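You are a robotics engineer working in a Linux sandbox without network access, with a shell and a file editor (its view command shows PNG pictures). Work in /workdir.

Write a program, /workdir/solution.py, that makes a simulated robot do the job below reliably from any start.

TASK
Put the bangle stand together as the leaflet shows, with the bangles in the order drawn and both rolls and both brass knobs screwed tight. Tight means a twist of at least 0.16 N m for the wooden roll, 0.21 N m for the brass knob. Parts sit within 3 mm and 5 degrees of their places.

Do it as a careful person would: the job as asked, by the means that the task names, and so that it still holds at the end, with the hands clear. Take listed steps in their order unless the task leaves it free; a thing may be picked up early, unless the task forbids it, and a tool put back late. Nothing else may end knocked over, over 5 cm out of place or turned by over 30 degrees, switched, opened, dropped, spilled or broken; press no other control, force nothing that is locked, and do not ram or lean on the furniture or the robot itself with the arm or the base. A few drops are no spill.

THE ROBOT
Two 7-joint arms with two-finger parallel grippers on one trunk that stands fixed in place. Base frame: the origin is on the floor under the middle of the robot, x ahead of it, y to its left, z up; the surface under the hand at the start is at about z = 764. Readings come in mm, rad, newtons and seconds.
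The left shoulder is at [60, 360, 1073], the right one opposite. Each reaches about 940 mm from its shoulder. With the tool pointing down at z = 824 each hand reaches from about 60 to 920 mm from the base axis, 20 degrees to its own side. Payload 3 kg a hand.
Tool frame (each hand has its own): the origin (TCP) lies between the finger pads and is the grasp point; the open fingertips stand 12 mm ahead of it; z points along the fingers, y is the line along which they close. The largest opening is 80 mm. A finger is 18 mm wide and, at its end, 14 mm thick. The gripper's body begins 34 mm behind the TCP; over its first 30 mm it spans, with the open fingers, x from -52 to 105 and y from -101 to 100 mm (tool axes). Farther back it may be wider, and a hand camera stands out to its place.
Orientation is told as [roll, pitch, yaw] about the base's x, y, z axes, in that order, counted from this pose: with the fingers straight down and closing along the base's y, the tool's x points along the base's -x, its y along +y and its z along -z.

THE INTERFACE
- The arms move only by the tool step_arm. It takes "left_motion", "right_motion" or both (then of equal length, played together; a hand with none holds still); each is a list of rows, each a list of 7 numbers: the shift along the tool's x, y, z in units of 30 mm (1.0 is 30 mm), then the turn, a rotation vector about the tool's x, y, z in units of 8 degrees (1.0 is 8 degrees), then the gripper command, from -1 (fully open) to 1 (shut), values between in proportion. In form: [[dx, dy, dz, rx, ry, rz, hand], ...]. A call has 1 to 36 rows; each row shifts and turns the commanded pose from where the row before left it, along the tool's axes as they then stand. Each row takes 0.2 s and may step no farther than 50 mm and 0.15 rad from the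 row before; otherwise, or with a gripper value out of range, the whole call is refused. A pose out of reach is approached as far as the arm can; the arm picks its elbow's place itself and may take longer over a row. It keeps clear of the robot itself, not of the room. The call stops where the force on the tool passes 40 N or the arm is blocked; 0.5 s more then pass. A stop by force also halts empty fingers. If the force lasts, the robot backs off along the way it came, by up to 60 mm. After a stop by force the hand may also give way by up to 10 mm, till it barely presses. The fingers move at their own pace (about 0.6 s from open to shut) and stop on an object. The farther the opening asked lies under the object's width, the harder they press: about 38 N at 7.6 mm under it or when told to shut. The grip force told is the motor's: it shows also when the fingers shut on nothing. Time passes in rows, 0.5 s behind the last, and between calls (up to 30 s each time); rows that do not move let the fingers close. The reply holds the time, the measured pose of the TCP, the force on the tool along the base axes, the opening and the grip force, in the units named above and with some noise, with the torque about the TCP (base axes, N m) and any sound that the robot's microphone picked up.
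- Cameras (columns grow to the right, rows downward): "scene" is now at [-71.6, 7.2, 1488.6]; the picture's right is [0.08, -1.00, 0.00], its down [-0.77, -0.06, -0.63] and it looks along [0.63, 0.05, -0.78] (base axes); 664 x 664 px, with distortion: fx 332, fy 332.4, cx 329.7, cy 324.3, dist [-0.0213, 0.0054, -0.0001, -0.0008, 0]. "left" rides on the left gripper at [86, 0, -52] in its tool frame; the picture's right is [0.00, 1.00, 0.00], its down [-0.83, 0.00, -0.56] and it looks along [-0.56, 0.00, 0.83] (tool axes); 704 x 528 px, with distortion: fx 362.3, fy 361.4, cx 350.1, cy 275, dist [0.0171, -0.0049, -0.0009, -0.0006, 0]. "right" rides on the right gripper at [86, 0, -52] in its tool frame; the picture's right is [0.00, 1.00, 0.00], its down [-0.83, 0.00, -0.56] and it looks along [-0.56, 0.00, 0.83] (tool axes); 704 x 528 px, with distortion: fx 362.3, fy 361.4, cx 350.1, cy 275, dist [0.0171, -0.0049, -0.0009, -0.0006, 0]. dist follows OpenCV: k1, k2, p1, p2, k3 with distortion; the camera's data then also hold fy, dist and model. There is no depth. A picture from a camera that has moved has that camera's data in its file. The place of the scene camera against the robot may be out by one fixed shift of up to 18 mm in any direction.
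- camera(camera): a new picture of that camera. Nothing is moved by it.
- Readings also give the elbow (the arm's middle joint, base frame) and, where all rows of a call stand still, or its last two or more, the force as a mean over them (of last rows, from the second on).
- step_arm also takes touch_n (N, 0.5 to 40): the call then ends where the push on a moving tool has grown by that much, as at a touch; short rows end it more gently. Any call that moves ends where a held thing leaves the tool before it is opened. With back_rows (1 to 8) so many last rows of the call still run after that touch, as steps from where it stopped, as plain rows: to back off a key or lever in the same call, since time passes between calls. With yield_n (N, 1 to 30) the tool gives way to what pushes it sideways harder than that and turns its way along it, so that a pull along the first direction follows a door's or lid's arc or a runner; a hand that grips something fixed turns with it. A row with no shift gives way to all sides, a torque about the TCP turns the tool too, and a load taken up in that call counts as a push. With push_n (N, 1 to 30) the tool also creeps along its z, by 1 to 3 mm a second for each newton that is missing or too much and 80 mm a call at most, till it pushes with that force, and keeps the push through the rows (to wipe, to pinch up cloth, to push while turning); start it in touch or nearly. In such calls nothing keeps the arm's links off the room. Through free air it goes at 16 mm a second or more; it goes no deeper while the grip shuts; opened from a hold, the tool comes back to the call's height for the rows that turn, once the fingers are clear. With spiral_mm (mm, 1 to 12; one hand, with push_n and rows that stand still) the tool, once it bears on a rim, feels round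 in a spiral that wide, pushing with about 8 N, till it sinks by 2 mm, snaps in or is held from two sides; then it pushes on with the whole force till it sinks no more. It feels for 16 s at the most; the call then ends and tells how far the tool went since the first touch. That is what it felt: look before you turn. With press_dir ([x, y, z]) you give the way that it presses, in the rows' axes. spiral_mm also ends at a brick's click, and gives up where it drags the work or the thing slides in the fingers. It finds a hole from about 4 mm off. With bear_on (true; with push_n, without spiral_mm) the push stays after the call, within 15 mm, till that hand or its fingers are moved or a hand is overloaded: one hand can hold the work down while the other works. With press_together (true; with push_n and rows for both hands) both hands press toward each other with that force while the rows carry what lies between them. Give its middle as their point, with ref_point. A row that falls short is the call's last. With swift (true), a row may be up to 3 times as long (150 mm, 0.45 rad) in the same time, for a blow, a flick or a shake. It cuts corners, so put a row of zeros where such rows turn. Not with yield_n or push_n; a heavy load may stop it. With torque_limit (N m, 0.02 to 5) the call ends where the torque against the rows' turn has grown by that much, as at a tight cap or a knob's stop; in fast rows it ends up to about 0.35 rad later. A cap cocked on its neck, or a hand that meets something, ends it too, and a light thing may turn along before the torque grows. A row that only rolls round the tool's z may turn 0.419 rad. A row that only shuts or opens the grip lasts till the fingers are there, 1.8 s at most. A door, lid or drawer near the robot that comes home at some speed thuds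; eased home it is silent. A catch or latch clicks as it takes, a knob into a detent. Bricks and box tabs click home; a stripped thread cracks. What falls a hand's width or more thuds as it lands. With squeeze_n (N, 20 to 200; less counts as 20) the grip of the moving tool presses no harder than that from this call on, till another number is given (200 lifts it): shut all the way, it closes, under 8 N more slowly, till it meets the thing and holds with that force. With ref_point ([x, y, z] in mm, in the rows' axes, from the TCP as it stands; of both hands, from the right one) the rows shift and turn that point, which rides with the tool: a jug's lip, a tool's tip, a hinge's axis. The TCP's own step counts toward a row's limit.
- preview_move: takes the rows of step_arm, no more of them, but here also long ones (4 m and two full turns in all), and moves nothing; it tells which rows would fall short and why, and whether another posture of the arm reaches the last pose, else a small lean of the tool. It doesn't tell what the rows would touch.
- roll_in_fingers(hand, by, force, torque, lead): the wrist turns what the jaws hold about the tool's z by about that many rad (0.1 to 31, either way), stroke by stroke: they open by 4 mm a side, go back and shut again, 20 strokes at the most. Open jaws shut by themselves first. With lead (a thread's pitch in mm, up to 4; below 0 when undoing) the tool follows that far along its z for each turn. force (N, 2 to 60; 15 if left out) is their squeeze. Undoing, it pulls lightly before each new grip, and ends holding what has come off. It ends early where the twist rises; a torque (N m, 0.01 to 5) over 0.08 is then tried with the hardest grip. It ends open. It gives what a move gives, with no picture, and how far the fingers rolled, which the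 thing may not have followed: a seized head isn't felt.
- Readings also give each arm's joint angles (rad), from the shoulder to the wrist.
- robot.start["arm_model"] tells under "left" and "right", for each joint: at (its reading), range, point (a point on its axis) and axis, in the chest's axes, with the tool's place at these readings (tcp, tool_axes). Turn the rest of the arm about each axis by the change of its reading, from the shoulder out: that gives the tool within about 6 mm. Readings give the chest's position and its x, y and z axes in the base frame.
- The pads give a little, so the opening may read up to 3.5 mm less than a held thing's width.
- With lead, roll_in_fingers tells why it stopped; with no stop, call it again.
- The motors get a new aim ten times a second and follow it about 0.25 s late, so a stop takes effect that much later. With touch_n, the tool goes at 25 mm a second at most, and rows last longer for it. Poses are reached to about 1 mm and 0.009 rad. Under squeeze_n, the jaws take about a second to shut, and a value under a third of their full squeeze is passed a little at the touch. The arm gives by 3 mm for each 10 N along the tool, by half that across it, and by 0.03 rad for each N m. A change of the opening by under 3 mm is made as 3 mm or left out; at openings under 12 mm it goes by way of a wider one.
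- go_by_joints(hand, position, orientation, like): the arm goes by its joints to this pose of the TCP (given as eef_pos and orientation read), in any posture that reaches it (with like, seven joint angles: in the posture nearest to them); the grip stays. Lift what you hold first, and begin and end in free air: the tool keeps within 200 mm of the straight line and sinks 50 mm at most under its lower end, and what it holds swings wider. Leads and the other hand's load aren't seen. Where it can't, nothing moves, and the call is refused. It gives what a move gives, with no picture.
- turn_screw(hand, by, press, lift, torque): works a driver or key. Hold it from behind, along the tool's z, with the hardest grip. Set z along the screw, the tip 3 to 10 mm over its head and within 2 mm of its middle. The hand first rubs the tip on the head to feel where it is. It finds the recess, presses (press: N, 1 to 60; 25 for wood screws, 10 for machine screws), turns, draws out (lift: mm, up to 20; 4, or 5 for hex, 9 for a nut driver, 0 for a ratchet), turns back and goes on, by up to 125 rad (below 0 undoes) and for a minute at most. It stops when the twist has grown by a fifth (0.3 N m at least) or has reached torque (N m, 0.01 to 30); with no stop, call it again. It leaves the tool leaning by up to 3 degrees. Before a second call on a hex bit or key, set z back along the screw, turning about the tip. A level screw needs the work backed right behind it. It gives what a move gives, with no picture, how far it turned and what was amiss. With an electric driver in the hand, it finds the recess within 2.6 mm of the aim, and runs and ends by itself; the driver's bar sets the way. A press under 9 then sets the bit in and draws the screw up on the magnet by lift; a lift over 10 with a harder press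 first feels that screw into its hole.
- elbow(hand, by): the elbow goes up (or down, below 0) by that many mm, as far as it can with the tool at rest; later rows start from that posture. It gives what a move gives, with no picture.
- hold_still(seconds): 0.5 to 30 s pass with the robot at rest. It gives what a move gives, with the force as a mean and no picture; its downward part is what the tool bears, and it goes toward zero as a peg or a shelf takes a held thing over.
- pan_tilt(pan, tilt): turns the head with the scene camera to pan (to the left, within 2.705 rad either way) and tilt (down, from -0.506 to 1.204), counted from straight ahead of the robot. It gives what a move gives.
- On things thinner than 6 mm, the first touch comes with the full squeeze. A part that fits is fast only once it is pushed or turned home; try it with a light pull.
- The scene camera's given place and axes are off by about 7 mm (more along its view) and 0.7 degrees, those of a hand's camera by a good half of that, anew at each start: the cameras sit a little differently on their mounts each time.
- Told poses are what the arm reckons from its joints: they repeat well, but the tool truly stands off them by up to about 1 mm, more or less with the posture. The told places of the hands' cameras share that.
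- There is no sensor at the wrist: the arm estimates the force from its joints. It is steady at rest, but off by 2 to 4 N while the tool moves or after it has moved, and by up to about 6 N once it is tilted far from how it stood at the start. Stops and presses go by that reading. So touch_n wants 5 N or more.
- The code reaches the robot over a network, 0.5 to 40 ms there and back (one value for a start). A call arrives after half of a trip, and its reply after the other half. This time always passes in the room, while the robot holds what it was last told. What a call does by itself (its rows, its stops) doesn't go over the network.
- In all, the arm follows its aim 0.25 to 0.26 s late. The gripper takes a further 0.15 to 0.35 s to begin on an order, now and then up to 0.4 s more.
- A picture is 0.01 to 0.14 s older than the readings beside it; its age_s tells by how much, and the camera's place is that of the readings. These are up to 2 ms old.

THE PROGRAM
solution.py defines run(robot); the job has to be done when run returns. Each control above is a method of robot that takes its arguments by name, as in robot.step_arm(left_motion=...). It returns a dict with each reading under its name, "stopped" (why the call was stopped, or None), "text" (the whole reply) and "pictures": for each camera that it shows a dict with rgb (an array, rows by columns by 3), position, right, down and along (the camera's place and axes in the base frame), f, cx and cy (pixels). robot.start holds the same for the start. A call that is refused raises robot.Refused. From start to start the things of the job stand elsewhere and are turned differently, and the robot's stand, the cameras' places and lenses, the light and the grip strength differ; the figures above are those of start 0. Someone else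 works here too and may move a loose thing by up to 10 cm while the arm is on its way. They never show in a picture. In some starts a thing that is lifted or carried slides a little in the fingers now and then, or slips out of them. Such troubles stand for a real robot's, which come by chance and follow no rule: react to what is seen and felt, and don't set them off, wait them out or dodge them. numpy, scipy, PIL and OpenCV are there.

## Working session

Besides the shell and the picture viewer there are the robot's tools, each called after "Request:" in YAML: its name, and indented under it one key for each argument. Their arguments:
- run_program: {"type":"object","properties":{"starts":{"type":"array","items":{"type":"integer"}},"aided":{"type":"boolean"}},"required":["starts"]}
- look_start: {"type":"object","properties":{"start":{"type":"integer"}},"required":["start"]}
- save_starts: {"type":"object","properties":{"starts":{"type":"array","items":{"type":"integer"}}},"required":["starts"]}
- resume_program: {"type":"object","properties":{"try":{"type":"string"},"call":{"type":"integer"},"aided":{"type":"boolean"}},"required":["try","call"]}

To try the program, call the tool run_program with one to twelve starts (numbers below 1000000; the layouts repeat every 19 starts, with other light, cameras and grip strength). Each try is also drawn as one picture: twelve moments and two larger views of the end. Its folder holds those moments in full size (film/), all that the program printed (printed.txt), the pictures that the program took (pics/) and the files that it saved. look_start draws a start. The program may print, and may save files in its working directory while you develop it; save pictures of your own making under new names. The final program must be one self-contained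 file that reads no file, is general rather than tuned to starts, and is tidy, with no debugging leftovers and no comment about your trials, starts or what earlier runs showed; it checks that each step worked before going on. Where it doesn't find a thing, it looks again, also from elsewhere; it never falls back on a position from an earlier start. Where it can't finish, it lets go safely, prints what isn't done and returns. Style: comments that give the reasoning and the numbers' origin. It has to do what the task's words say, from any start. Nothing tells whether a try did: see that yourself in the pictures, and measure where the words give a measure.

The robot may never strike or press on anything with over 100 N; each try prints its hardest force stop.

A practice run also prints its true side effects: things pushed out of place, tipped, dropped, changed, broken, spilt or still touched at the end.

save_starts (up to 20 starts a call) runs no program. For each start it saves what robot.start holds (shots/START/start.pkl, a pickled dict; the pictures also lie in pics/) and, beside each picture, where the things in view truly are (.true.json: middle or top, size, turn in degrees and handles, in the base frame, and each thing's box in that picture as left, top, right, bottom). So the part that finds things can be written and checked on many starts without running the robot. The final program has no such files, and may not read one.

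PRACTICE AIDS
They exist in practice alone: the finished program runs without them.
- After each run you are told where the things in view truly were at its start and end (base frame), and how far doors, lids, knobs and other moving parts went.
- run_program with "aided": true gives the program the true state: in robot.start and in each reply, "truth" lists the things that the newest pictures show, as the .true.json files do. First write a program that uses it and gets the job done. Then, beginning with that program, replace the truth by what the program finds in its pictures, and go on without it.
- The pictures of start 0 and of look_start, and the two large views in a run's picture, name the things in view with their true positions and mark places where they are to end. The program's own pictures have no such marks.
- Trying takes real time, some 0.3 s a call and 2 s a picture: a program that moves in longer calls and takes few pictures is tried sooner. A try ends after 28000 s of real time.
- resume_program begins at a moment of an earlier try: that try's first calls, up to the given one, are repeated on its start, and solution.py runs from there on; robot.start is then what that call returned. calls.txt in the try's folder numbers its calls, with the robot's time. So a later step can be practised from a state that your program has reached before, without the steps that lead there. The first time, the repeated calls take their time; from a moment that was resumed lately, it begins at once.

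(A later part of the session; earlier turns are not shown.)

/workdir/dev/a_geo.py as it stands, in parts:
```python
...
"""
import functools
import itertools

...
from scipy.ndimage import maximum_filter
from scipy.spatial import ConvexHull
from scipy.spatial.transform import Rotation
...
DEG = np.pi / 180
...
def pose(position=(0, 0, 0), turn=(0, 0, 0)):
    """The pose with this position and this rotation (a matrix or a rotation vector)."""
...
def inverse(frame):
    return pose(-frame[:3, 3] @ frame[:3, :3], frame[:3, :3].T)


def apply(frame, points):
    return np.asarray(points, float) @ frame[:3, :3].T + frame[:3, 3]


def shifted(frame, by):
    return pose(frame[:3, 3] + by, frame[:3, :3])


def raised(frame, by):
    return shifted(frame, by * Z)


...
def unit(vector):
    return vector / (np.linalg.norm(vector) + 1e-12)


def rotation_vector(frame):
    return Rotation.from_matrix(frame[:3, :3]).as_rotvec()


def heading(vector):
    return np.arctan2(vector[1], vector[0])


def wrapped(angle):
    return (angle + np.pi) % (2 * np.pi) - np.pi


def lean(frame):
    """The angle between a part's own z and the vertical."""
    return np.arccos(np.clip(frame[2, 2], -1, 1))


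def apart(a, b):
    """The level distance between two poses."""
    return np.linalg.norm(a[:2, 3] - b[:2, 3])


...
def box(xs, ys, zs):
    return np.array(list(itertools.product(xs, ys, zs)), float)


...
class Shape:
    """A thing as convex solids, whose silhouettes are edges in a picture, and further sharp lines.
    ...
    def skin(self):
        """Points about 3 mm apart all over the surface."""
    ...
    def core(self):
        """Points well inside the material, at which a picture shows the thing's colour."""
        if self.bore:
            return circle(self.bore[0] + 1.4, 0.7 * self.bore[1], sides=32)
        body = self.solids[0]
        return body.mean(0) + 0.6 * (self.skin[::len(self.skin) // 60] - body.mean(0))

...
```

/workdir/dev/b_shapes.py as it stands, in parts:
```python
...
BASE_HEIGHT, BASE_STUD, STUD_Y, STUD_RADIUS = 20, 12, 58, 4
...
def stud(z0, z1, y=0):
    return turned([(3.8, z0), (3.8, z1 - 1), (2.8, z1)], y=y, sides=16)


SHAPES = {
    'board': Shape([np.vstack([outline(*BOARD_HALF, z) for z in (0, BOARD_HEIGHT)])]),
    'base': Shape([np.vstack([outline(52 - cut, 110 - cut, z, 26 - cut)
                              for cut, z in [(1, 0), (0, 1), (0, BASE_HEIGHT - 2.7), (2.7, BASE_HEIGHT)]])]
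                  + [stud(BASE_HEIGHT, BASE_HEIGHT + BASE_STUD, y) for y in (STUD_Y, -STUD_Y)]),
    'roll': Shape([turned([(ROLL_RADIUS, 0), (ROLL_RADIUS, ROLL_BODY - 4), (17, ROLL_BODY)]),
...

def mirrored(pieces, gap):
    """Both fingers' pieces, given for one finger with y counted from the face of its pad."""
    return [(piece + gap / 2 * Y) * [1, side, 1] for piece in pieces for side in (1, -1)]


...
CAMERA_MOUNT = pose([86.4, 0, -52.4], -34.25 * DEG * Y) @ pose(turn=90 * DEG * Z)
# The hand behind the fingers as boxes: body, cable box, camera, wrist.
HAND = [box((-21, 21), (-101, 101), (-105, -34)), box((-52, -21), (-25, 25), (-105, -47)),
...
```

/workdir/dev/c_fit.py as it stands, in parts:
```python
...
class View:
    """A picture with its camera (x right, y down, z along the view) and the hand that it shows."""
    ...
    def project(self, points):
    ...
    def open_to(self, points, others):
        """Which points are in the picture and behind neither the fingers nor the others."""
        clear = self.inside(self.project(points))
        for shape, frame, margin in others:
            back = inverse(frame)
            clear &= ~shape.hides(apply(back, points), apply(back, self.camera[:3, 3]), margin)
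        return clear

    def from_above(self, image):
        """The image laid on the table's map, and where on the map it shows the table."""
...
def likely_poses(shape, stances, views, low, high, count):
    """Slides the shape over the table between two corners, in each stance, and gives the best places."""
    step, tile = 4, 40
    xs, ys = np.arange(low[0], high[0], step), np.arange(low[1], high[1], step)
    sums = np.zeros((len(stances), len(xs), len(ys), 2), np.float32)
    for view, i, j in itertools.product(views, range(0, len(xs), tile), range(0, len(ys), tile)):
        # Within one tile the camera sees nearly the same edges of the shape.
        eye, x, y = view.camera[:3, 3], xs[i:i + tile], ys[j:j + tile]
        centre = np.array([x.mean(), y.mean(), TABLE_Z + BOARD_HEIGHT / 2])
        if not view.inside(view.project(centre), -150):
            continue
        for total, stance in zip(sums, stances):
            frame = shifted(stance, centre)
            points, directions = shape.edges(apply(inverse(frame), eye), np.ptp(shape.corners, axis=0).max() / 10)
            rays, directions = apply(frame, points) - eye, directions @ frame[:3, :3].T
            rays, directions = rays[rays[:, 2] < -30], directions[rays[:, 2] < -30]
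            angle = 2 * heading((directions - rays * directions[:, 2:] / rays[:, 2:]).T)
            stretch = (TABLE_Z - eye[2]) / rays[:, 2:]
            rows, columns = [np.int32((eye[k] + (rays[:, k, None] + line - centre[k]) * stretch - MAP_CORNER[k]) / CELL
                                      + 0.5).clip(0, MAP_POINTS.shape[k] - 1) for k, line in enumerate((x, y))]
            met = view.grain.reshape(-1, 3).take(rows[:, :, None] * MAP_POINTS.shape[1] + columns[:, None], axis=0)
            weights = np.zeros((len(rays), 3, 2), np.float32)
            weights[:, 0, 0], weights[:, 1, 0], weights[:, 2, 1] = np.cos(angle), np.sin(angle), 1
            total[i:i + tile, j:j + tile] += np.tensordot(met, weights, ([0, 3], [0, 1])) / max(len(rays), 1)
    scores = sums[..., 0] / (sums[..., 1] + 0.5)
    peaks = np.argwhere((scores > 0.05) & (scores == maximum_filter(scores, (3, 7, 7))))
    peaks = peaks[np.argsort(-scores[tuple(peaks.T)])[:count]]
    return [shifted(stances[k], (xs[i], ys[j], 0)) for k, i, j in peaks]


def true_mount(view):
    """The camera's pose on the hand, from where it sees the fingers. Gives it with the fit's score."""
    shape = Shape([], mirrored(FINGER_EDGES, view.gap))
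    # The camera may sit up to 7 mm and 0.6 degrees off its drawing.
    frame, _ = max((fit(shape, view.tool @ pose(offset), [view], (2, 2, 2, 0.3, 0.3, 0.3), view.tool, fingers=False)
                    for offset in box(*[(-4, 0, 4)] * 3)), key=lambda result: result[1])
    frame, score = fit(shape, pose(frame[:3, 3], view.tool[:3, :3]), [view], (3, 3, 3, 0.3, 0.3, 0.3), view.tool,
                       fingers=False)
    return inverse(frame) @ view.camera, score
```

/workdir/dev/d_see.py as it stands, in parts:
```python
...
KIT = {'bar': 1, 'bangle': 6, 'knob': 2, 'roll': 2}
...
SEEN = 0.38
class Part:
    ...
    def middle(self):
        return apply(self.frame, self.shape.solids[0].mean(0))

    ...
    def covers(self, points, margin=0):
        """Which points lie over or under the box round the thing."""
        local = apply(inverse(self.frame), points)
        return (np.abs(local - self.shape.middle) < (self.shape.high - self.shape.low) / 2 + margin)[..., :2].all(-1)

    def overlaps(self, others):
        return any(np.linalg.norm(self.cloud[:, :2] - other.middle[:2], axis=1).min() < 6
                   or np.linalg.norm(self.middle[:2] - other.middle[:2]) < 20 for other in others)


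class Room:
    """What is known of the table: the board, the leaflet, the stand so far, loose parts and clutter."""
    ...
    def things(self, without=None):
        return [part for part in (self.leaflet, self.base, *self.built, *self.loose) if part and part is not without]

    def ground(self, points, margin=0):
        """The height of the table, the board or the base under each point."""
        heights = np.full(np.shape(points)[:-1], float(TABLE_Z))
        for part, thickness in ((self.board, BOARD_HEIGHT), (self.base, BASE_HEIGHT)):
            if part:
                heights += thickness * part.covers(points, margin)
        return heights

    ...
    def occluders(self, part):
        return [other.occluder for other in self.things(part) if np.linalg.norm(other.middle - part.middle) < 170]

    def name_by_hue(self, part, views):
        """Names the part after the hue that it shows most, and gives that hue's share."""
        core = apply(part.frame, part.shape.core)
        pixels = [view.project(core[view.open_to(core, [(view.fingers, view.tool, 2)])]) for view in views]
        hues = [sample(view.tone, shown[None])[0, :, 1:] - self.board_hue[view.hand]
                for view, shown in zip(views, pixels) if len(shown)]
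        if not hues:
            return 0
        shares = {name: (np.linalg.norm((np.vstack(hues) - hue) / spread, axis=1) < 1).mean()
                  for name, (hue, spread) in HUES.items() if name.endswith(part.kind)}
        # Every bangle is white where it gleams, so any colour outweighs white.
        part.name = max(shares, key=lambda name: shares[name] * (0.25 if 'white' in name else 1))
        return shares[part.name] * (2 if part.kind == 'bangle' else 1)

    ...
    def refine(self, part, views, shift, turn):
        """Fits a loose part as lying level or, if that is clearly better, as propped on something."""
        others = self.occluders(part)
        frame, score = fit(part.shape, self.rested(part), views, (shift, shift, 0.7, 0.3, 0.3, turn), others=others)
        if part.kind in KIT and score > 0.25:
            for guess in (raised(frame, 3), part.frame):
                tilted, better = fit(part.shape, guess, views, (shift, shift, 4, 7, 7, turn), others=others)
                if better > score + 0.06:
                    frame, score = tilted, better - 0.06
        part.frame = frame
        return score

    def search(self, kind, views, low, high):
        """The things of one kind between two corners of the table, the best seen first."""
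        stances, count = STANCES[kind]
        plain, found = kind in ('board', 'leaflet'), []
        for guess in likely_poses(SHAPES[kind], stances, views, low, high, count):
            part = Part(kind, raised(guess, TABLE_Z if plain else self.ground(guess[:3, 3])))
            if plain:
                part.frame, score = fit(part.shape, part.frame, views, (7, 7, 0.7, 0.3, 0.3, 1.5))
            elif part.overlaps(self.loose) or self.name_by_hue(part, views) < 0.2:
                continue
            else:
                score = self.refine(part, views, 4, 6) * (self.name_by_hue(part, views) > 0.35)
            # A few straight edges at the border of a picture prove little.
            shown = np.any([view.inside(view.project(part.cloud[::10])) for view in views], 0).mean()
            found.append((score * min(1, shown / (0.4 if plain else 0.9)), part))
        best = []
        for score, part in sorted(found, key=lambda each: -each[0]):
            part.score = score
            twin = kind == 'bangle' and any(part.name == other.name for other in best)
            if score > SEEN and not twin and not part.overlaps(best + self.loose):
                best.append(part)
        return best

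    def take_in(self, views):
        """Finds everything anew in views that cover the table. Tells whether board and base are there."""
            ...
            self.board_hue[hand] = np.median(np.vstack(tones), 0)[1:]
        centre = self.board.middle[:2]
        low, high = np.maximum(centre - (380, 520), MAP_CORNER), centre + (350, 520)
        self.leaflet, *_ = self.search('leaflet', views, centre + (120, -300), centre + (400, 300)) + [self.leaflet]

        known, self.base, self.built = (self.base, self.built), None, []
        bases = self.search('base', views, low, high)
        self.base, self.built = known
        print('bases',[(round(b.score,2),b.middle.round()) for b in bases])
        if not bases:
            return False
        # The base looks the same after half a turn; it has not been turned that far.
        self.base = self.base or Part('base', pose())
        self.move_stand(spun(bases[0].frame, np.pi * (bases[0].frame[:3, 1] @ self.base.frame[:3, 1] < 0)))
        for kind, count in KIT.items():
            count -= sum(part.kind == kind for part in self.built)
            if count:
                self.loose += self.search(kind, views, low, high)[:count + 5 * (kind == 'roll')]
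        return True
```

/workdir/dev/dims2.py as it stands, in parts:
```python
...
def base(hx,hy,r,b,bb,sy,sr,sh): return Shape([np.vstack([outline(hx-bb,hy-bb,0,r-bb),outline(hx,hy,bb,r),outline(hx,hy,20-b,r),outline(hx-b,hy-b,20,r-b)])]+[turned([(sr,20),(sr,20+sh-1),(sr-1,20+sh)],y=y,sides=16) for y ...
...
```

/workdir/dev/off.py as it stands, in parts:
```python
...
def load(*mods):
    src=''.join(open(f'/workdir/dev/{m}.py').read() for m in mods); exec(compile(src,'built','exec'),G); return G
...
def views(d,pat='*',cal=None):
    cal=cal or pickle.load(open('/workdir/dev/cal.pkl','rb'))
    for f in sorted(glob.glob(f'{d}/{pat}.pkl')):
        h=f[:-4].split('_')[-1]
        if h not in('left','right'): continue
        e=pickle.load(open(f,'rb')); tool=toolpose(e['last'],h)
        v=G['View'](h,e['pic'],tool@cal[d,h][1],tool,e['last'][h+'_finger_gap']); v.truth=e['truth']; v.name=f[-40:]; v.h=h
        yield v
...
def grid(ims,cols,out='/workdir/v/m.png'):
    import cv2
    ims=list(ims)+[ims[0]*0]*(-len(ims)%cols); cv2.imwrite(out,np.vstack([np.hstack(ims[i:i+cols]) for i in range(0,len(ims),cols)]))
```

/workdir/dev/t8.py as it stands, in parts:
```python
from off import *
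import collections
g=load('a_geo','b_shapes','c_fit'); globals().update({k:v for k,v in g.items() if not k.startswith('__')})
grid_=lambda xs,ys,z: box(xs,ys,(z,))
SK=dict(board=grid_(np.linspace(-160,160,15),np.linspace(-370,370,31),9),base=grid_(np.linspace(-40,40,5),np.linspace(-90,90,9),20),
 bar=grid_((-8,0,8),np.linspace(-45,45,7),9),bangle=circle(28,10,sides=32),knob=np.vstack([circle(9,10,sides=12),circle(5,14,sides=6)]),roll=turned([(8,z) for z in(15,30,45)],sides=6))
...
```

```bash
cd /workdir/dev; python3 - <<'E'
s=open('d_see.py').read()
s=s.replace("        print('bases',[(round(b.score,2),b.middle.round()) for b in bases])\n","")
s=s.replace('''        return [other.occluder for other in self.things(part) if np.linalg.norm(other.middle - part.middle) < 170]
''','''        return [other.occluder for other in self.things(part)
                if other is self.leaflet or np.linalg.norm(other.middle - part.middle) < 170]
''')
s=s.replace('''        pixels = [view.project(core[view.open_to(core, [(view.fingers, view.tool, 2)])]) for view in views]
''','''        leaflet = [self.leaflet.occluder] if self.leaflet else []
        pixels = [view.project(core[view.open_to(core, [(view.fingers, view.tool, 2), *leaflet])]) for view in views]
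''')
s=s.replace('''        if part.kind in KIT and score > 0.25:
            for guess''','''        if part.kind in KIT and score > 0.25:
            doubt = 0.04 if np.ptp(self.ground(apply(frame, part.shape.skin))) else 0.15
            for guess''')
s=s.replace("score + 0.06","score + doubt").replace("better - 0.06","better - doubt")
s=s.replace('''[:count + 5 * (kind == 'roll')]
        return True
''','''[:count]
        self.find_clutter(views)
        return True

    def find_clutter(self, views):
        """Marks the cells of the map where no view shows bare cloth and no known thing is in the way."""
        cells = MAP_POINTS[::3, ::3]
        on_board = self.board.covers(cells, 15)
        rim = self.board.covers(cells, 90) & ~on_board
        bare, seen = on_board.copy(), np.zeros_like(on_board)
        for view in views:
            tone, shown = [layer[::3, ::3] for layer in view.from_above(view.tone)]
            near = [part for part in self.things() if np.linalg.norm(part.middle - view.camera[:3, 3]) < 900]
            hidden = np.zeros(view.rgb.shape[:2], np.float32)
            for part in near:
                cv2.fillConvexPoly(hidden, cv2.convexHull(np.int32(view.project(part.cloud))), 1)
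            shown &= view.from_above(hidden)[0][::3, ::3] < 0.01
            if (shown & rim).sum() > 100:
                # Shadows darken the cloth by up to a half but hardly change its hue.
                off = tone - np.median(tone[shown & rim], 0)
                bare |= shown & (off[..., 0] > -0.7) & (np.linalg.norm(off[..., 1:], axis=2) < 0.16)
                seen |= shown
        # Thin lines and spots under 50 mm are the cloth's pattern.
        marked = cv2.morphologyEx(np.uint8(seen & ~bare), cv2.MORPH_OPEN, np.ones((3, 3)))
        _, labels, boxes, _ = cv2.connectedComponentsWithStats(marked)
        marked = (labels > 0) & (boxes[labels, 2:4].max(2) * 3 * CELL > 50)
        # Tools and cloths stand up to 75 mm high; farther out stand boxes and racks.
        far = ~self.board.covers(cells, 170)
        self.clutter = np.vstack([cells[marked] + height * Z for height in (10, 30, 50, 75)]
                                 + [cells[marked & far][::4] + height * Z for height in range(100, 260, 30)])

    def obstacles(self, around, without=None):
        """Points on everything within the hand's span of a place."""
        points = np.vstack([self.clutter] + [part.cloud for part in self.things(without)])
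        return np.float32(points[np.linalg.norm(points[:, :2] - around[:2], axis=1) < 330])
''')
open('d_see.py','w').write(s)
E
cat > t13.py <<'E'
from off import *
import cv2
g=load('a_geo','b_shapes','c_fit','d_see'); globals().update({k:v for k,v in g.items() if not k.startswith('__')})
cal=pickle.load(open('calf.pkl','rb')); rng=np.random.default_rng(0)
for d in sorted(glob.glob('/workdir/runs/009_*'))[int(sys.argv[1]):int(sys.argv[2])]:
    V=list(views(d,'sv*',cal)); room=Room(); room.take_in(V); o=[]
    im=np.zeros((530,720,3),np.float32); n=np.zeros((530,720,1))
    for v in V:
        a,m=v.from_above(v.rgb); im+=a*m[...,None]; n+=m[...,None]
    im=np.uint8(im/np.maximum(n,1))[:,:,::-1].copy()
    for p in room.clutter: 
        i,j=np.int32((p[:2]-MAP_CORNER)/CELL); im[i,j]=(0,255,0) if p[2]<850 else (255,0,255)
    cv2.imwrite(f'/tmp/cl_{d[-3:]}.png',im[::-1,::-1])
    pickle.dump(dict(board=room.board.frame,leaflet=room.leaflet.frame,base=room.base.frame,loose=[(p.kind,p.name,p.frame) for p in room.loose],clutter=room.clutter,hue=room.board_hue),open(d+'/room.pk','wb'))
    for v in views(d,'hov*',cal):
        k=v.name.split('_')[-2]; p=min([p for p in room.loose if p.kind==k],key=lambda p:apart(p.frame,v.tool)); nm=p.name
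        s=room.refine(p,[v],4,4); h=room.name_by_hue(p,[v]); c=apply(p.frame,p.shape.middle)
        e=min([c-t['centre'] for t in v.truth if t['name'].endswith(k)],key=np.linalg.norm)
        o.append(f"{p.name.split()[0]}{'!' if nm!=p.name else ''} {s:.2f} h{h:.1f} {np.hypot(*e[:2]):.1f},{e[2]:.0f}"+(f" L{lean(p.frame)/DEG:.0f}" if lean(p.frame)>.03 else ''))
    print(d[-8:],' | '.join(o),flush=True)
E
export OMP_NUM_THREADS=1 OPENBLAS_NUM_THREADS=1; python3 t13.py 0 4 > /tmp/a & python3 t13.py 4 8 > /tmp/b; wait; cat /tmp/a /tmp/b; python3 -c "
from off import *
import cv2
grid([cv2.imread(f) for f in sorted(glob.glob('/tmp/cl_*.png'))[:8:2]],2)"
```

```text
start100 yellow 0.59 h1.9 0.5,0 | bar 0.72 h0.5 0.6,-2 | blue 0.66 h2.0 0.8,-1 | red 0.73 h2.0 0.4,-1 | purple 0.78 h1.6 0.4,-0 | green 0.63 h2.0 0.8,-1 | white 0.69 h2.0 0.5,-0 | roll 0.62 h1.0 0.6,-0 L90 | knob 0.70 h0.9 0.6,0 | roll 0.67 h1.0 0.7,-1 L90 | knob 0.69 h0.9 0.4,0
start101 red 0.72 h2.0 0.2,0 | bar 0.78 h0.7 0.5,-1 | yellow 0.65 h1.8 0.3,0 | green 0.71 h2.0 0.1,-0 | blue 0.64 h2.0 1.6,-0 | white 0.71 h2.0 0.4,1 | purple 0.63 h2.0 1.5,0 | roll 0.64 h1.0 0.7,-1 L90 | knob 0.76 h0.9 1.0,1 | roll 0.64 h1.0 0.4,1 L90 | knob 0.69 h0.8 1.1,0
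start103 yellow 0.64 h1.9 1.2,0 | bar 0.83 h0.8 0.2,-1 | blue 0.66 h2.0 0.1,-1 | red 0.66 h1.9 0.6,-0 | purple 0.69 h2.0 0.4,-1 | green 0.59 h2.0 1.5,-3 L10 | white 0.67 h2.0 0.5,-0 | roll 0.64 h1.0 1.1,-1 L90 | knob 0.54 h0.9 0.4,0 | roll 0.69 h1.0 0.7,-1 L90 | knob 0.73 h1.0 0.6,0
start110 yellow 0.52 h1.8 1.1,-0 | bar 0.85 h0.7 0.7,-1 | blue 0.62 h2.0 0.5,-1 | red 0.65 h2.0 0.9,-1 | purple 0.68 h1.6 0.9,-1 | green 0.60 h2.0 0.4,-0 | white 0.69 h2.0 0.4,-0 | roll 0.58 h1.0 1.1,-1 L90 | knob 0.60 h0.8 1.7,-3 | roll 0.59 h1.0 0.8,0 L90 | knob 0.75 h0.9 0.6,0
_start95 yellow 0.71 h1.6 0.5,0 | bar 0.78 h0.8 0.5,-1 | blue 0.69 h2.0 0.6,-1 | red 0.66 h1.9 0.6,-1 | purple 0.70 h1.9 0.2,-1 | green 0.63 h1.9 1.1,-1 | white 0.63 h2.0 1.2,-0 L12 | roll 0.60 h1.0 0.7,-1 L90 | knob 0.64 h0.9 0.5,0 | roll 0.58 h1.0 1.3,-0 L90 | knob 0.57 h0.9 0.5,0
_start96 yellow 0.65 h1.8 0.8,-0 | bar 0.79 h1.0 0.3,-0 | blue 0.67 h2.0 0.5,-0 | red 0.60 h2.0 0.2,-1 | purple 0.72 h1.7 1.0,-0 | green 0.62 h1.8 0.8,-1 | white 0.70 h2.0 0.9,0 | roll 0.67 h1.0 0.9,-0 L90 | knob 0.65 h0.9 0.4,0 | roll 0.59 h1.0 1.6,-1 L90 | knob 0.70 h1.0 0.6,0
_start97 yellow 0.70 h2.0 0.9,0 | bar 0.79 h0.8 0.4,-1 | blue 0.65 h2.0 0.6,-1 | red 0.65 h1.9 0.6,-1 | purple 0.66 h1.8 1.0,-1 | green 0.63 h2.0 0.4,-0 | white 0.63 h2.0 0.9,0 L11 | roll 0.60 h1.0 1.3,-1 L90 | knob 0.66 h0.9 0.8,0 | roll 0.64 h1.0 1.1,-1 L90 | knob 0.61 h0.9 0.8,0
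_start98 yellow 0.75 h1.5 0.9,-0 | bar 0.81 h0.8 0.5,-1 | blue 0.73 h2.0 1.0,-1 | red 0.68 h1.9 0.6,-1 | purple 0.69 h2.0 0.9,-0 | green 0.65 h2.0 1.1,-0 | white 0.59 h2.0 0.8,-1 | roll 0.71 h0.9 1.7,-0 L90 | knob 0.74 h0.8 0.9,0 | roll 0.57 h0.8 1.3,1 | knob 0.64 h0.9 1.0,0
```

View /workdir/v/m.png

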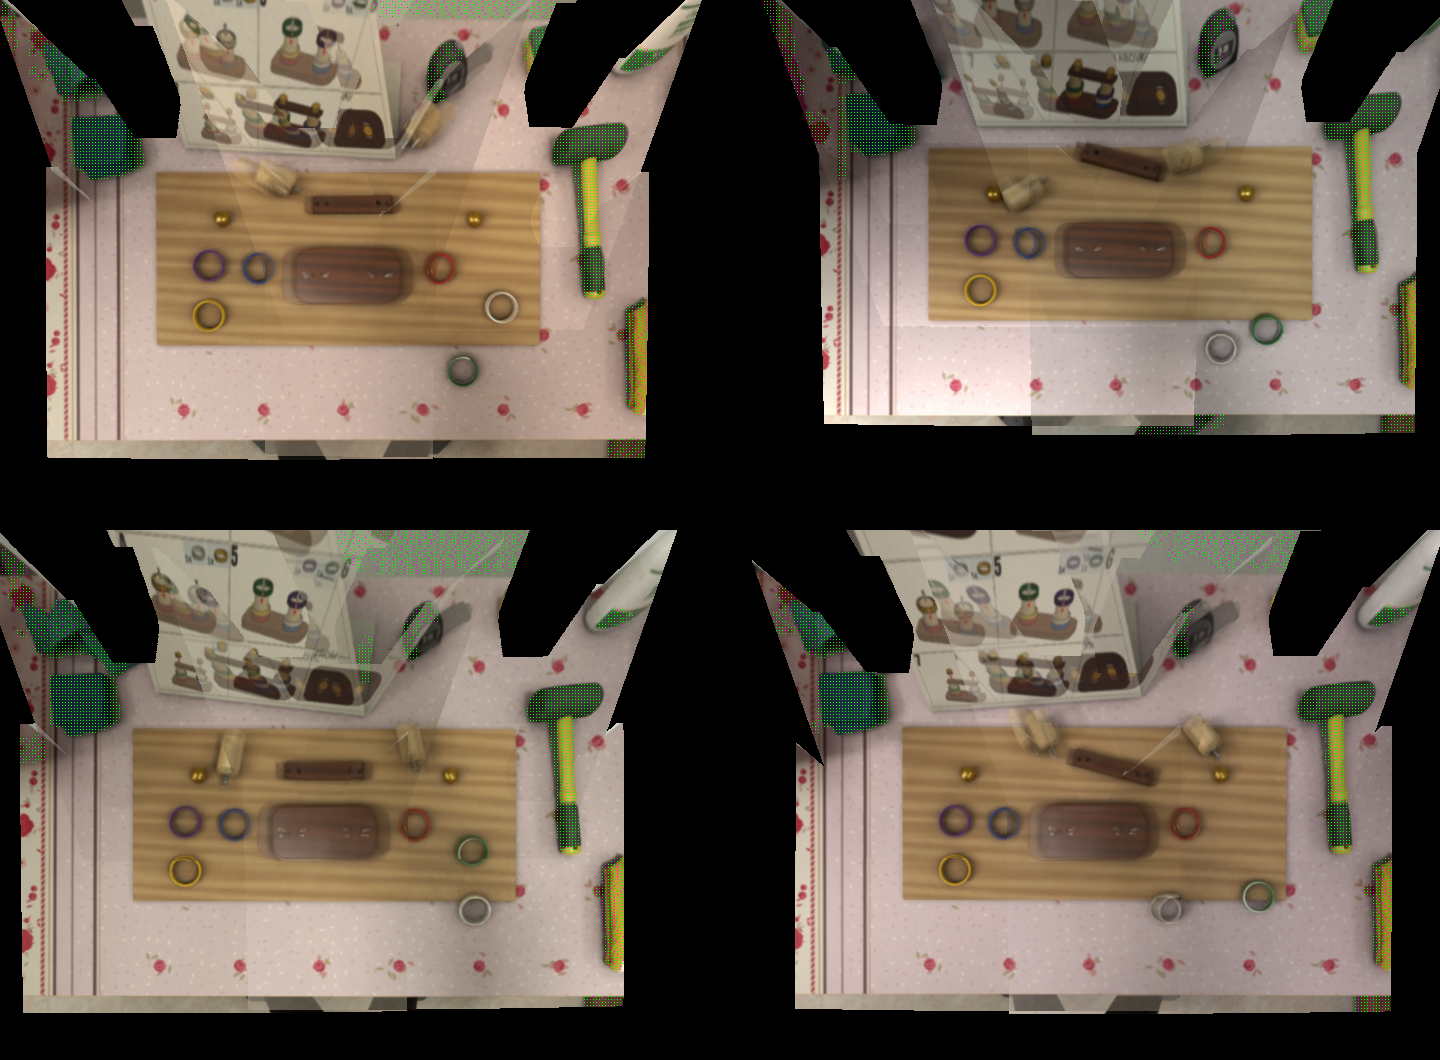

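```bash
cd /workdir/dev; python3 - <<'E'
s=open('d_see.py').read()
s=s.replace('''                bare |= shown & (off[..., 0] > -0.7) & (np.linalg.norm(off[..., 1:], axis=2) < 0.16)
''','''                tolerance = 0.17 + 0.15 * np.minimum(off[..., 0], 0)
                bare |= shown & (off[..., 0] > -0.7) & (np.linalg.norm(off[..., 1:], axis=2) < tolerance)
''')
s=s.replace('''        _, labels, boxes, _ = cv2.connectedComponentsWithStats(marked)
''','''        _, labels, boxes, _ = cv2.connectedComponentsWithStats(cv2.morphologyEx(marked, cv2.MORPH_CLOSE, np.ones((3, 3))))
''')
s=s.replace('''            near = [part for part in self.things() if np.linalg.norm(part.middle - view.camera[:3, 3]) < 900]
''','').replace("for part in near:","for part in self.things():")
a=s.index("    def obstacles(")
s=s[:a]+'''    def obstacles(self, without=None):
        return np.float32(np.vstack([self.clutter] + [part.cloud for part in self.things(without)]))
'''
s=s.replace('''            twin = kind == 'bangle' and any(part.name == other.name for other in best)
            if score > SEEN and not twin and not part.overlaps(best + self.loose):
''','''            alike = [other for other in best + self.built if other.name == part.name]
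            if score > SEEN and not (alike and kind == 'bangle') and not part.overlaps(alike + best + self.loose):
''')
open('d_see.py','w').write(s)
s=open('b_shapes.py').read()
a=s.index("# The hand behind the fingers")
s=s[:a]
s=s.replace('''

def mirrored(''','''SHAPES['rolls'] = Shape(*[[piece + (0, y, BASE_HEIGHT) for piece in pieces for y in (STUD_Y, -STUD_Y)]
                          for pieces in (SHAPES['roll'].solids, SHAPES['roll'].lines)])


def mirrored(''')
s+='''

@functools.lru_cache
def hand_boxes(gap):
    """The corners of boxes round the fingers and, with 3 mm to spare, the body, cable box, camera and wrist."""
    fingers = [box((-9, 9), (0, 14.5), (-8, 12)), box((-10, 10), (2, 21), (-15, -8)), box((-11, 11), (6, 27), (-34, -15))]
    return np.array(mirrored(fingers, gap) + [
        box((-24, 24), (-104, 104), (-108, -31)), box((-55, -21), (-28, 28), (-108, -44)),
        box((21, 111), (-27, 27), (-93, -51)), box((-53, 53), (-53, 53), (-270, -108))])
'''
open('b_shapes.py','w').write(s)
E
cat > e_arm.py <<'E'


# ---------------------------------------------------------------- the arms

DOWN = pose(turn=np.diag([-1, 1, -1]))


def pointing_down(position, yaw=0, pitch=0):
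    """A pose of the tool. At yaw 0 its camera is on the robot's side; pitch raises the camera."""
    return pose(position, yaw * Z) @ pose(turn=pitch * Y) @ DOWN


def ramp(value, start, end):
    """A cost that is 0 up to the start and 1 at the end."""
    return max(0, (value - start) / (end - start)) ** 2


def mismatch(a, b):
    """The distance and the angle between two poses."""
    step = inverse(a) @ b
    return np.linalg.norm(step[:3, 3]), np.linalg.norm(rotation_vector(step))


class Trouble(Exception):
    """A step did not work as it should."""


class Arm:
    def __init__(self, robot, name):
        self.robot, self.name = robot, name
        self.side = 1 if name == 'left' else -1
        self.shoulder = np.array([60, 360 * self.side, 1073])
        self.rest = pointing_down((330, 480 * self.side, 1080))
        self.read(robot.start)
        # Rows count from the commanded pose, which is not told; the aim keeps track of it.
        self.aim, self.opening = self.tool, 80
        self.mount = None
        # The part in the fingers, and its pose in the tool's frame.
        self.held = self.hold = None

    def read(self, reply):
        turn = Rotation.from_euler('xyz', reply[f'{self.name}_orientation']).as_matrix()
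        self.tool = pose(reply[f'{self.name}_eef_pos'], turn) @ DOWN
        self.gap = reply[f'{self.name}_finger_gap']
        self.torque = reply[f'{self.name}_torque'][2]

    def split(self, tool):
        """A pose's swing from straight down, its yaw, and the wrist's roll from the middle of its range."""
        swing = np.arccos(np.clip(-tool[2, 2], -1, 1)) * unit(np.cross(-Z, tool[:3, 2]))
        yaw = heading(pose(turn=-swing)[:3, :3] @ tool[:3, 1]) - np.pi / 2
        outward = unit((tool[:3, 3] - self.shoulder) * [1, 1, 0])
        # The last joint turns 2.86 rad either way from 45 degrees; a swing to the side uses some of that.
        middle = heading(outward) - self.side * 45 * DEG - 1.2 * swing @ outward
        return swing, middle + wrapped(yaw - middle), wrapped(yaw - middle)

    def upright(self, position, roll):
        """The pose straight down with the wrist rolled that far from the middle of its range."""
        return pointing_down(position, roll - self.split(pointing_down(position))[2])

    def strain(self, tool):
        """How awkward a pose is: 0 is easy, about 1 is near a limit. The lengths are the arm model's."""
        upper, fore, offset, hand = 327, 393, 88, 207
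        z = tool[:3, 2]
        reach = tool[:3, 3] - hand * z - self.shoulder
        wrist = reach - offset * unit(reach - (reach @ z) * z)
        length = np.linalg.norm(wrist)
        if not 220 < length < 713:
            return np.inf
        # With the elbow up the forearm slopes down; the wrist bends back from it by 0.57 rad at most.
        slope = (np.arcsin(-wrist[2] / length) + 12 * DEG
                 + np.arccos((length ** 2 + fore ** 2 - upper ** 2) / (2 * length * fore)))
        back = slope - np.arctan2(-z[2], z @ unit(wrist * [1, 1, 0]))
        roll = abs(self.split(tool)[2])
        if back > 0.5 or roll > 2.7:
            return np.inf
        return ramp(length, 640, 713) + ramp(back, -0.25, 0.4) + ramp(roll, 1.0, 2.7)

    def path(self, start, goal, step=40, turn=0.14):
        """Poses along the straight line to the goal, turning the way that the wrist allows."""
        a, b = [np.r_[tool[:3, 3], swing, yaw] for tool in (start, goal) for swing, yaw, _ in [self.split(tool)]]
        angle = np.hypot(np.linalg.norm((b - a)[3:6]), (b - a)[6])
        # Swing and yaw can add up to a little more than their hypotenuse, so the rows keep a reserve.
        if np.linalg.norm(a[3:6]) + np.linalg.norm(b[3:6]) > 0.1:
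            angle *= 1.25
        count = int(max(np.linalg.norm((b - a)[:3]) / step, angle / turn)) + 1
        return [pose(v[:3], v[3:6]) @ pointing_down((0, 0, 0), v[6]) for v in np.linspace(a, b, count + 1)[1:]]

    def rows(self, poses):
        steps = [inverse(a) @ b for a, b in zip([self.aim, *poses], poses)]
        return {f'{self.name}_motion': [
            np.r_[step[:3, 3] / 30, rotation_vector(step) / (8 * DEG), 1 - self.opening / 40].round(6).tolist()
            for step in steps]}

    def reaches(self, corners):
        """Asks the robot whether the arm can go from where it is through these poses."""
        poses = [each for a, b in zip([self.aim, *corners], corners) for each in self.path(a, b, 500, 0.8)]
        try:
            return 'fall short' not in self.robot.preview_move(**self.rows(poses))['text']
        except self.robot.Refused:
            return False

    def play(self, poses, **options):
        """Moves through the poses, one to a row. Gives the reason if the robot stopped early."""
        for first in range(0, len(poses), 36):
            batch = poses[first:first + 36]
            reply = self.robot.step_arm(**self.rows(batch), **options)
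            self.read(reply)
            self.aim = self.tool if reply['stopped'] or 'push_n' in options else batch[-1]
            if self.held and self.gap < WIDTH[self.held.kind] / 2:
                lost, self.held = self.held, None
                raise Trouble(f'the {lost.name} slipped out of the fingers')
            if reply['stopped']:
                return reply['stopped']
        return None

    def go(self, goal):
        """Moves through free air."""
        for _ in range(3):
            stop = self.play(self.path(self.aim, goal, 30 if self.held else 45))
            if stop:
                raise Trouble(f'the {self.name} arm was stopped on its way ({stop})')
            distance, angle = mismatch(self.tool, goal)
            if distance < 2 and angle < 0.015:
                return
            self.aim = self.tool
        if distance > 6 or angle > 0.05:
            raise Trouble(f'the {self.name} arm fell short of a pose')

    def settle(self, goal):
        """Goes to a near pose and adds what is still missing to the aim, as the joints stick by about 1 mm."""
        self.go(goal)
        for _ in range(3):
            distance, angle = mismatch(self.tool, goal)
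            if apart(self.tool, goal) < 0.35 and distance < 1 and angle < 0.008:
                return
            self.play(self.path(self.aim, self.aim @ inverse(self.tool) @ goal))

    def lower(self, by):
        """Goes straight down, slowly, and stops at a touch. Gives the way that was left."""
        goal = raised(self.aim, -by)
        stop = self.play(self.path(self.aim, goal, 4), touch_n=8)
        return self.tool[2, 3] - goal[2, 3] if stop else 0

    def fingers(self, opening):
        self.opening = opening
        self.play([self.aim])

    def release(self, opening):
        self.held = None
        self.fingers(opening)

    def look(self):
        """A picture from the hand's camera, taken when the arm has come to rest."""
        self.play([self.aim])
        picture = self.robot.camera(camera=self.name)['pictures'][self.name]
        if self.mount is None:
            mount, score = true_mount(View(self.name, picture, self.tool @ CAMERA_MOUNT, self.tool, self.gap))
            if score < 0.55:
                raise Trouble(f'the {self.name} camera does not make out its fingers')
            self.mount = mount
        return View(self.name, picture, self.tool @ self.mount, self.tool, self.gap)
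E
cat > f_plan.py <<'E'


# ---------------------------------------------------------------- planning grips and ways

# For each kind: its width between the fingers, and the heights over its underside at which the TCP
# may take it. The first is for fitting it: the fingertips stay 3 mm over the underside of flat
# parts, and the palm 5 mm over the roll's stud.
WIDTH = {'roll': 42, 'bangle': 60, 'bar': 32, 'knob': 28}
GRIP_HEIGHTS = {'roll': (60, 48, 36), 'bangle': (15,), 'bar': (15,), 'knob': (15.5, 7)}
HOVER = 80

Plan = collections.namedtuple('Plan', 'arm part grip direct')


def opening_for(part):
    return WIDTH[part.kind] + 11


def box_distance(points, boxes):
    """How near the points come to any of these boxes (below 0: how deep one is inside)."""
    low, high = np.float32(boxes.min(1)), np.float32(boxes.max(1))
    points = points[((points > low.min(0) - 25) & (points < high.max(0) + 25)).all(1)]
    if not len(points):
        return 25
    outside = np.maximum(low - points[:, None], points[:, None] - high)
    return min(25, (np.linalg.norm(outside.clip(0), axis=2) + np.minimum(outside.max(2), 0)).min())


def cheapest(options, extra):
    """Gives (cost, option) in the order of cost plus extra cost, reckoning the extra only where needed."""
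    waiting = []
    for number, (cost, option) in enumerate(sorted(options, key=lambda each: each[0]) + [(np.inf, None)]):
        while waiting and waiting[0][0] <= cost:
            yield heapq.heappop(waiting)[::2]
        if cost == np.inf:
            return
        total = cost + extra(option)
        if total < np.inf:
            heapq.heappush(waiting, (total, number, option))


class Planner:
    """Finds grips and ways for one part among everything else that is in the room now."""

    def __init__(self, room, part=None):
        self.room, self.part, self.points = room, part, room.obstacles(part)

    def near(self, frame, radius):
        return self.points[np.linalg.norm(self.points[:, :2] - np.float32(frame[:2, 3]), axis=1) < radius]

    def headroom(self, tool, boxes):
        corners = apply(tool, boxes.reshape(-1, 3))
        return (corners[:, 2] - self.room.ground(corners, 3)).min()

    def crowding(self, tool, frame):
        """The cost of the open hand coming straight down to a pose round the part, which lies at the frame."""
        boxes = hand_boxes(opening_for(self.part))
        others, own = self.near(tool, 300), apply(frame, self.part.shape.skin)
        if self.headroom(tool, boxes) < 2:
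            return np.inf
        least = 25
        for rise in (0, 12, 28, 50):
            back = inverse(raised(tool, rise))
            least = min(least, box_distance(apply(back, others), boxes))
            if least < 1 or box_distance(apply(back, own), boxes) < 0.5:
                return np.inf
        return ramp(-least, -15, -3)

    def grips(self, frame):
        """All ways to take the part at this frame: (cost, the tool's pose, whether it is the fitting grip)."""
        kind, axis = self.part.kind, frame[:3, 2]
        lying = abs(axis[2]) < 0.7
        if kind == 'bar':
            anchors = [(y, spin) for y in (0, -30, 30, -60, 60) for spin in (90, 270)]
        else:
            # The spins are counted so that two of them close the fingers level round a lying part.
            level = heading(np.cross(Z, axis) @ frame[:3, :3]) / DEG if lying else 0
            anchors = [(0, level + spin) for spin in range(0, 360, 15)]
        fingertips = hand_boxes(opening_for(self.part))[:2]
        for (y, spin), pitch in itertools.product(anchors, range(-165, 181, 15)):
            turn = frame @ pointing_down((0, 0, 0), spin * DEG, pitch * DEG)
            tilt, sideways = np.arccos(np.clip(-turn[2, 2], -1, 1)), abs(turn[2, 1])
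            if tilt > (62 if kind in ('roll', 'knob') else 35) * DEG or sideways > 0.35:
                continue
            for height in GRIP_HEIGHTS[kind]:
                tool = shifted(turn, frame[:3, :3] @ (0, y, height))
                lift = max(0, 2.5 - self.headroom(tool, fingertips))
                if lift < 5:
                    # The nearer the middle a part is taken, the less it swings in the fingers.
                    off_middle = abs(y) / 100 + lying * abs(height - self.part.shape.middle[2] + 3) / 60
                    yield (lift / 4 + 3 * sideways + tilt / 2 + off_middle, raised(tool, lift),
                           (y, pitch, height) == (0, 0, GRIP_HEIGHTS[kind][0]) and not lying)

    def picks(self, arms, extra):
        """(cost, (arm, tool)) for the grips that fit, cheapest first; extra(arm, tool, fitting) adds to the cost."""
        options = []
        for cost, tool, fitting in self.grips(self.part.frame):
            for arm in arms:
                total = cost + extra(arm, tool, fitting)
                if total < np.inf:
                    distance, angle = mismatch(arm.tool, raised(tool, HOVER))
                    way = min(distance, 100) / 400 + angle / 12
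                    options.append((total + way + max(arm.strain(tool), arm.strain(raised(tool, HOVER))), (arm, tool)))
        return cheapest(options, lambda option: self.crowding(option[1], self.part.frame))

    def spots(self, arms, seat, stance):
        """(cost, frame) for setting the part down in a stance so that it can be taken on to its seat."""
        board, shape = self.room.board, self.part.shape
        tree = cKDTree(self.points[:, :2])
        # The board is known to be bare and level, and so is the strip of table just before it.
        places = apply(board.frame, box([*range(-135, 140, 15), -215, -235], range(-330, 331, 15), (0,)))
        places[:, 2] = self.room.ground(places)
        free = tree.query(places[:, :2])[0]
        costs = (np.exp(-(free - 45) / 15) + 0.3 * ~board.covers(places)
                 + np.linalg.norm(places - seat[:3, 3], axis=1) / 400)
        chosen = []
        for cost, place in sorted(zip(costs, places), key=lambda each: each[0]):
            if len(chosen) < 14 and all(np.linalg.norm(place - other) > 44 for _, other in chosen):
                chosen.append((cost, place))
        stance = shifted(stance, -apply(stance, shape.middle) * [1, 1, 0])
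        stance = raised(stance, -apply(stance, shape.corners)[:, 2].min())
        upright = lean(stance) < 0.7
        # A lying part is taken next at 45 degrees over its top end, an upright one from above.
        height = GRIP_HEIGHTS[self.part.kind][0 if upright else 1] * Z
        spots = []
        for (cost, place), yaw in itertools.product(chosen, range(0, 360, 15)):
            frame = pose(place, yaw * DEG * Z) @ stance
            cloud = apply(frame, shape.skin[::4])
            if tree.query(cloud[:, :2])[0].min() < 10 or np.ptp(self.room.ground(cloud, 4) + self.room.ground(cloud, -4)):
                continue
            at = apply(frame, height)
            if upright:
                then = min(arm.strain(arm.upright(at, 0)) + arm.strain(arm.upright(seat[:3, 3] + 40 * Z, 0)) for arm in arms)
            else:
                tool = pointing_down(at, heading(frame[:3, 2]), 45 * DEG)
                then = min(arm.strain(tool) for arm in arms) + min(self.crowding(tool, frame), 3)
            spots.append((cost + min(then, 5), frame))
        return spots

    def places(self, arm, hold, spots):
        """(cost, the tool's pose) for setting the held part down at one of the spots, cheapest first."""
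        back = inverse(hold)
        options = [(cost + arm.strain(frame @ back), frame @ back) for cost, frame in spots]
        return cheapest(options, lambda tool: self.crowding(tool, tool @ hold))

    def way(self, arm, start, goal, hold=None):
        """The corners of the lowest way from start to goal that passes 15 mm clear of everything."""
        boxes = hand_boxes(round(arm.opening if hold is None else WIDTH[self.part.kind]))
        bodies = [(np.eye(4), boxes)]
        if hold is not None:
            bodies.append((hold, box(*zip(self.part.shape.low, self.part.shape.high))[None]))

        def clear(tool):
            return all(box_distance(apply(inverse(tool @ offset), self.near(tool, 330)), corners) > 15
                       and self.headroom(tool @ offset, corners) > 15 for offset, corners in bodies)

        if mismatch(start, goal) < (12, 0) and mismatch(start, goal)[1] < 0.15:
            return [goal]
        for height in range(int(min(start[2, 3], goal[2, 3])), 1120, 12):
            corners = [raised(tool, max(0, height - tool[2, 3])) for tool in (start, goal)]
            if all(clear(tool) for tool in arm.path(*corners, 20, 0.2)[:-1]):
                break
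        return [corner for corner, tool in zip(corners, (start, goal)) if corner[2, 3] > tool[2, 3] + 1] + [goal]
E
python3 - <<'E'
s=open('/workdir/dev/a_geo.py').read()
s=s.replace("import functools\n","import collections\nimport functools\nimport heapq\n").replace("import ConvexHull","import ConvexHull, cKDTree")
open('/workdir/dev/a_geo.py','w').write(s)
E
```

```text
(no output)
```

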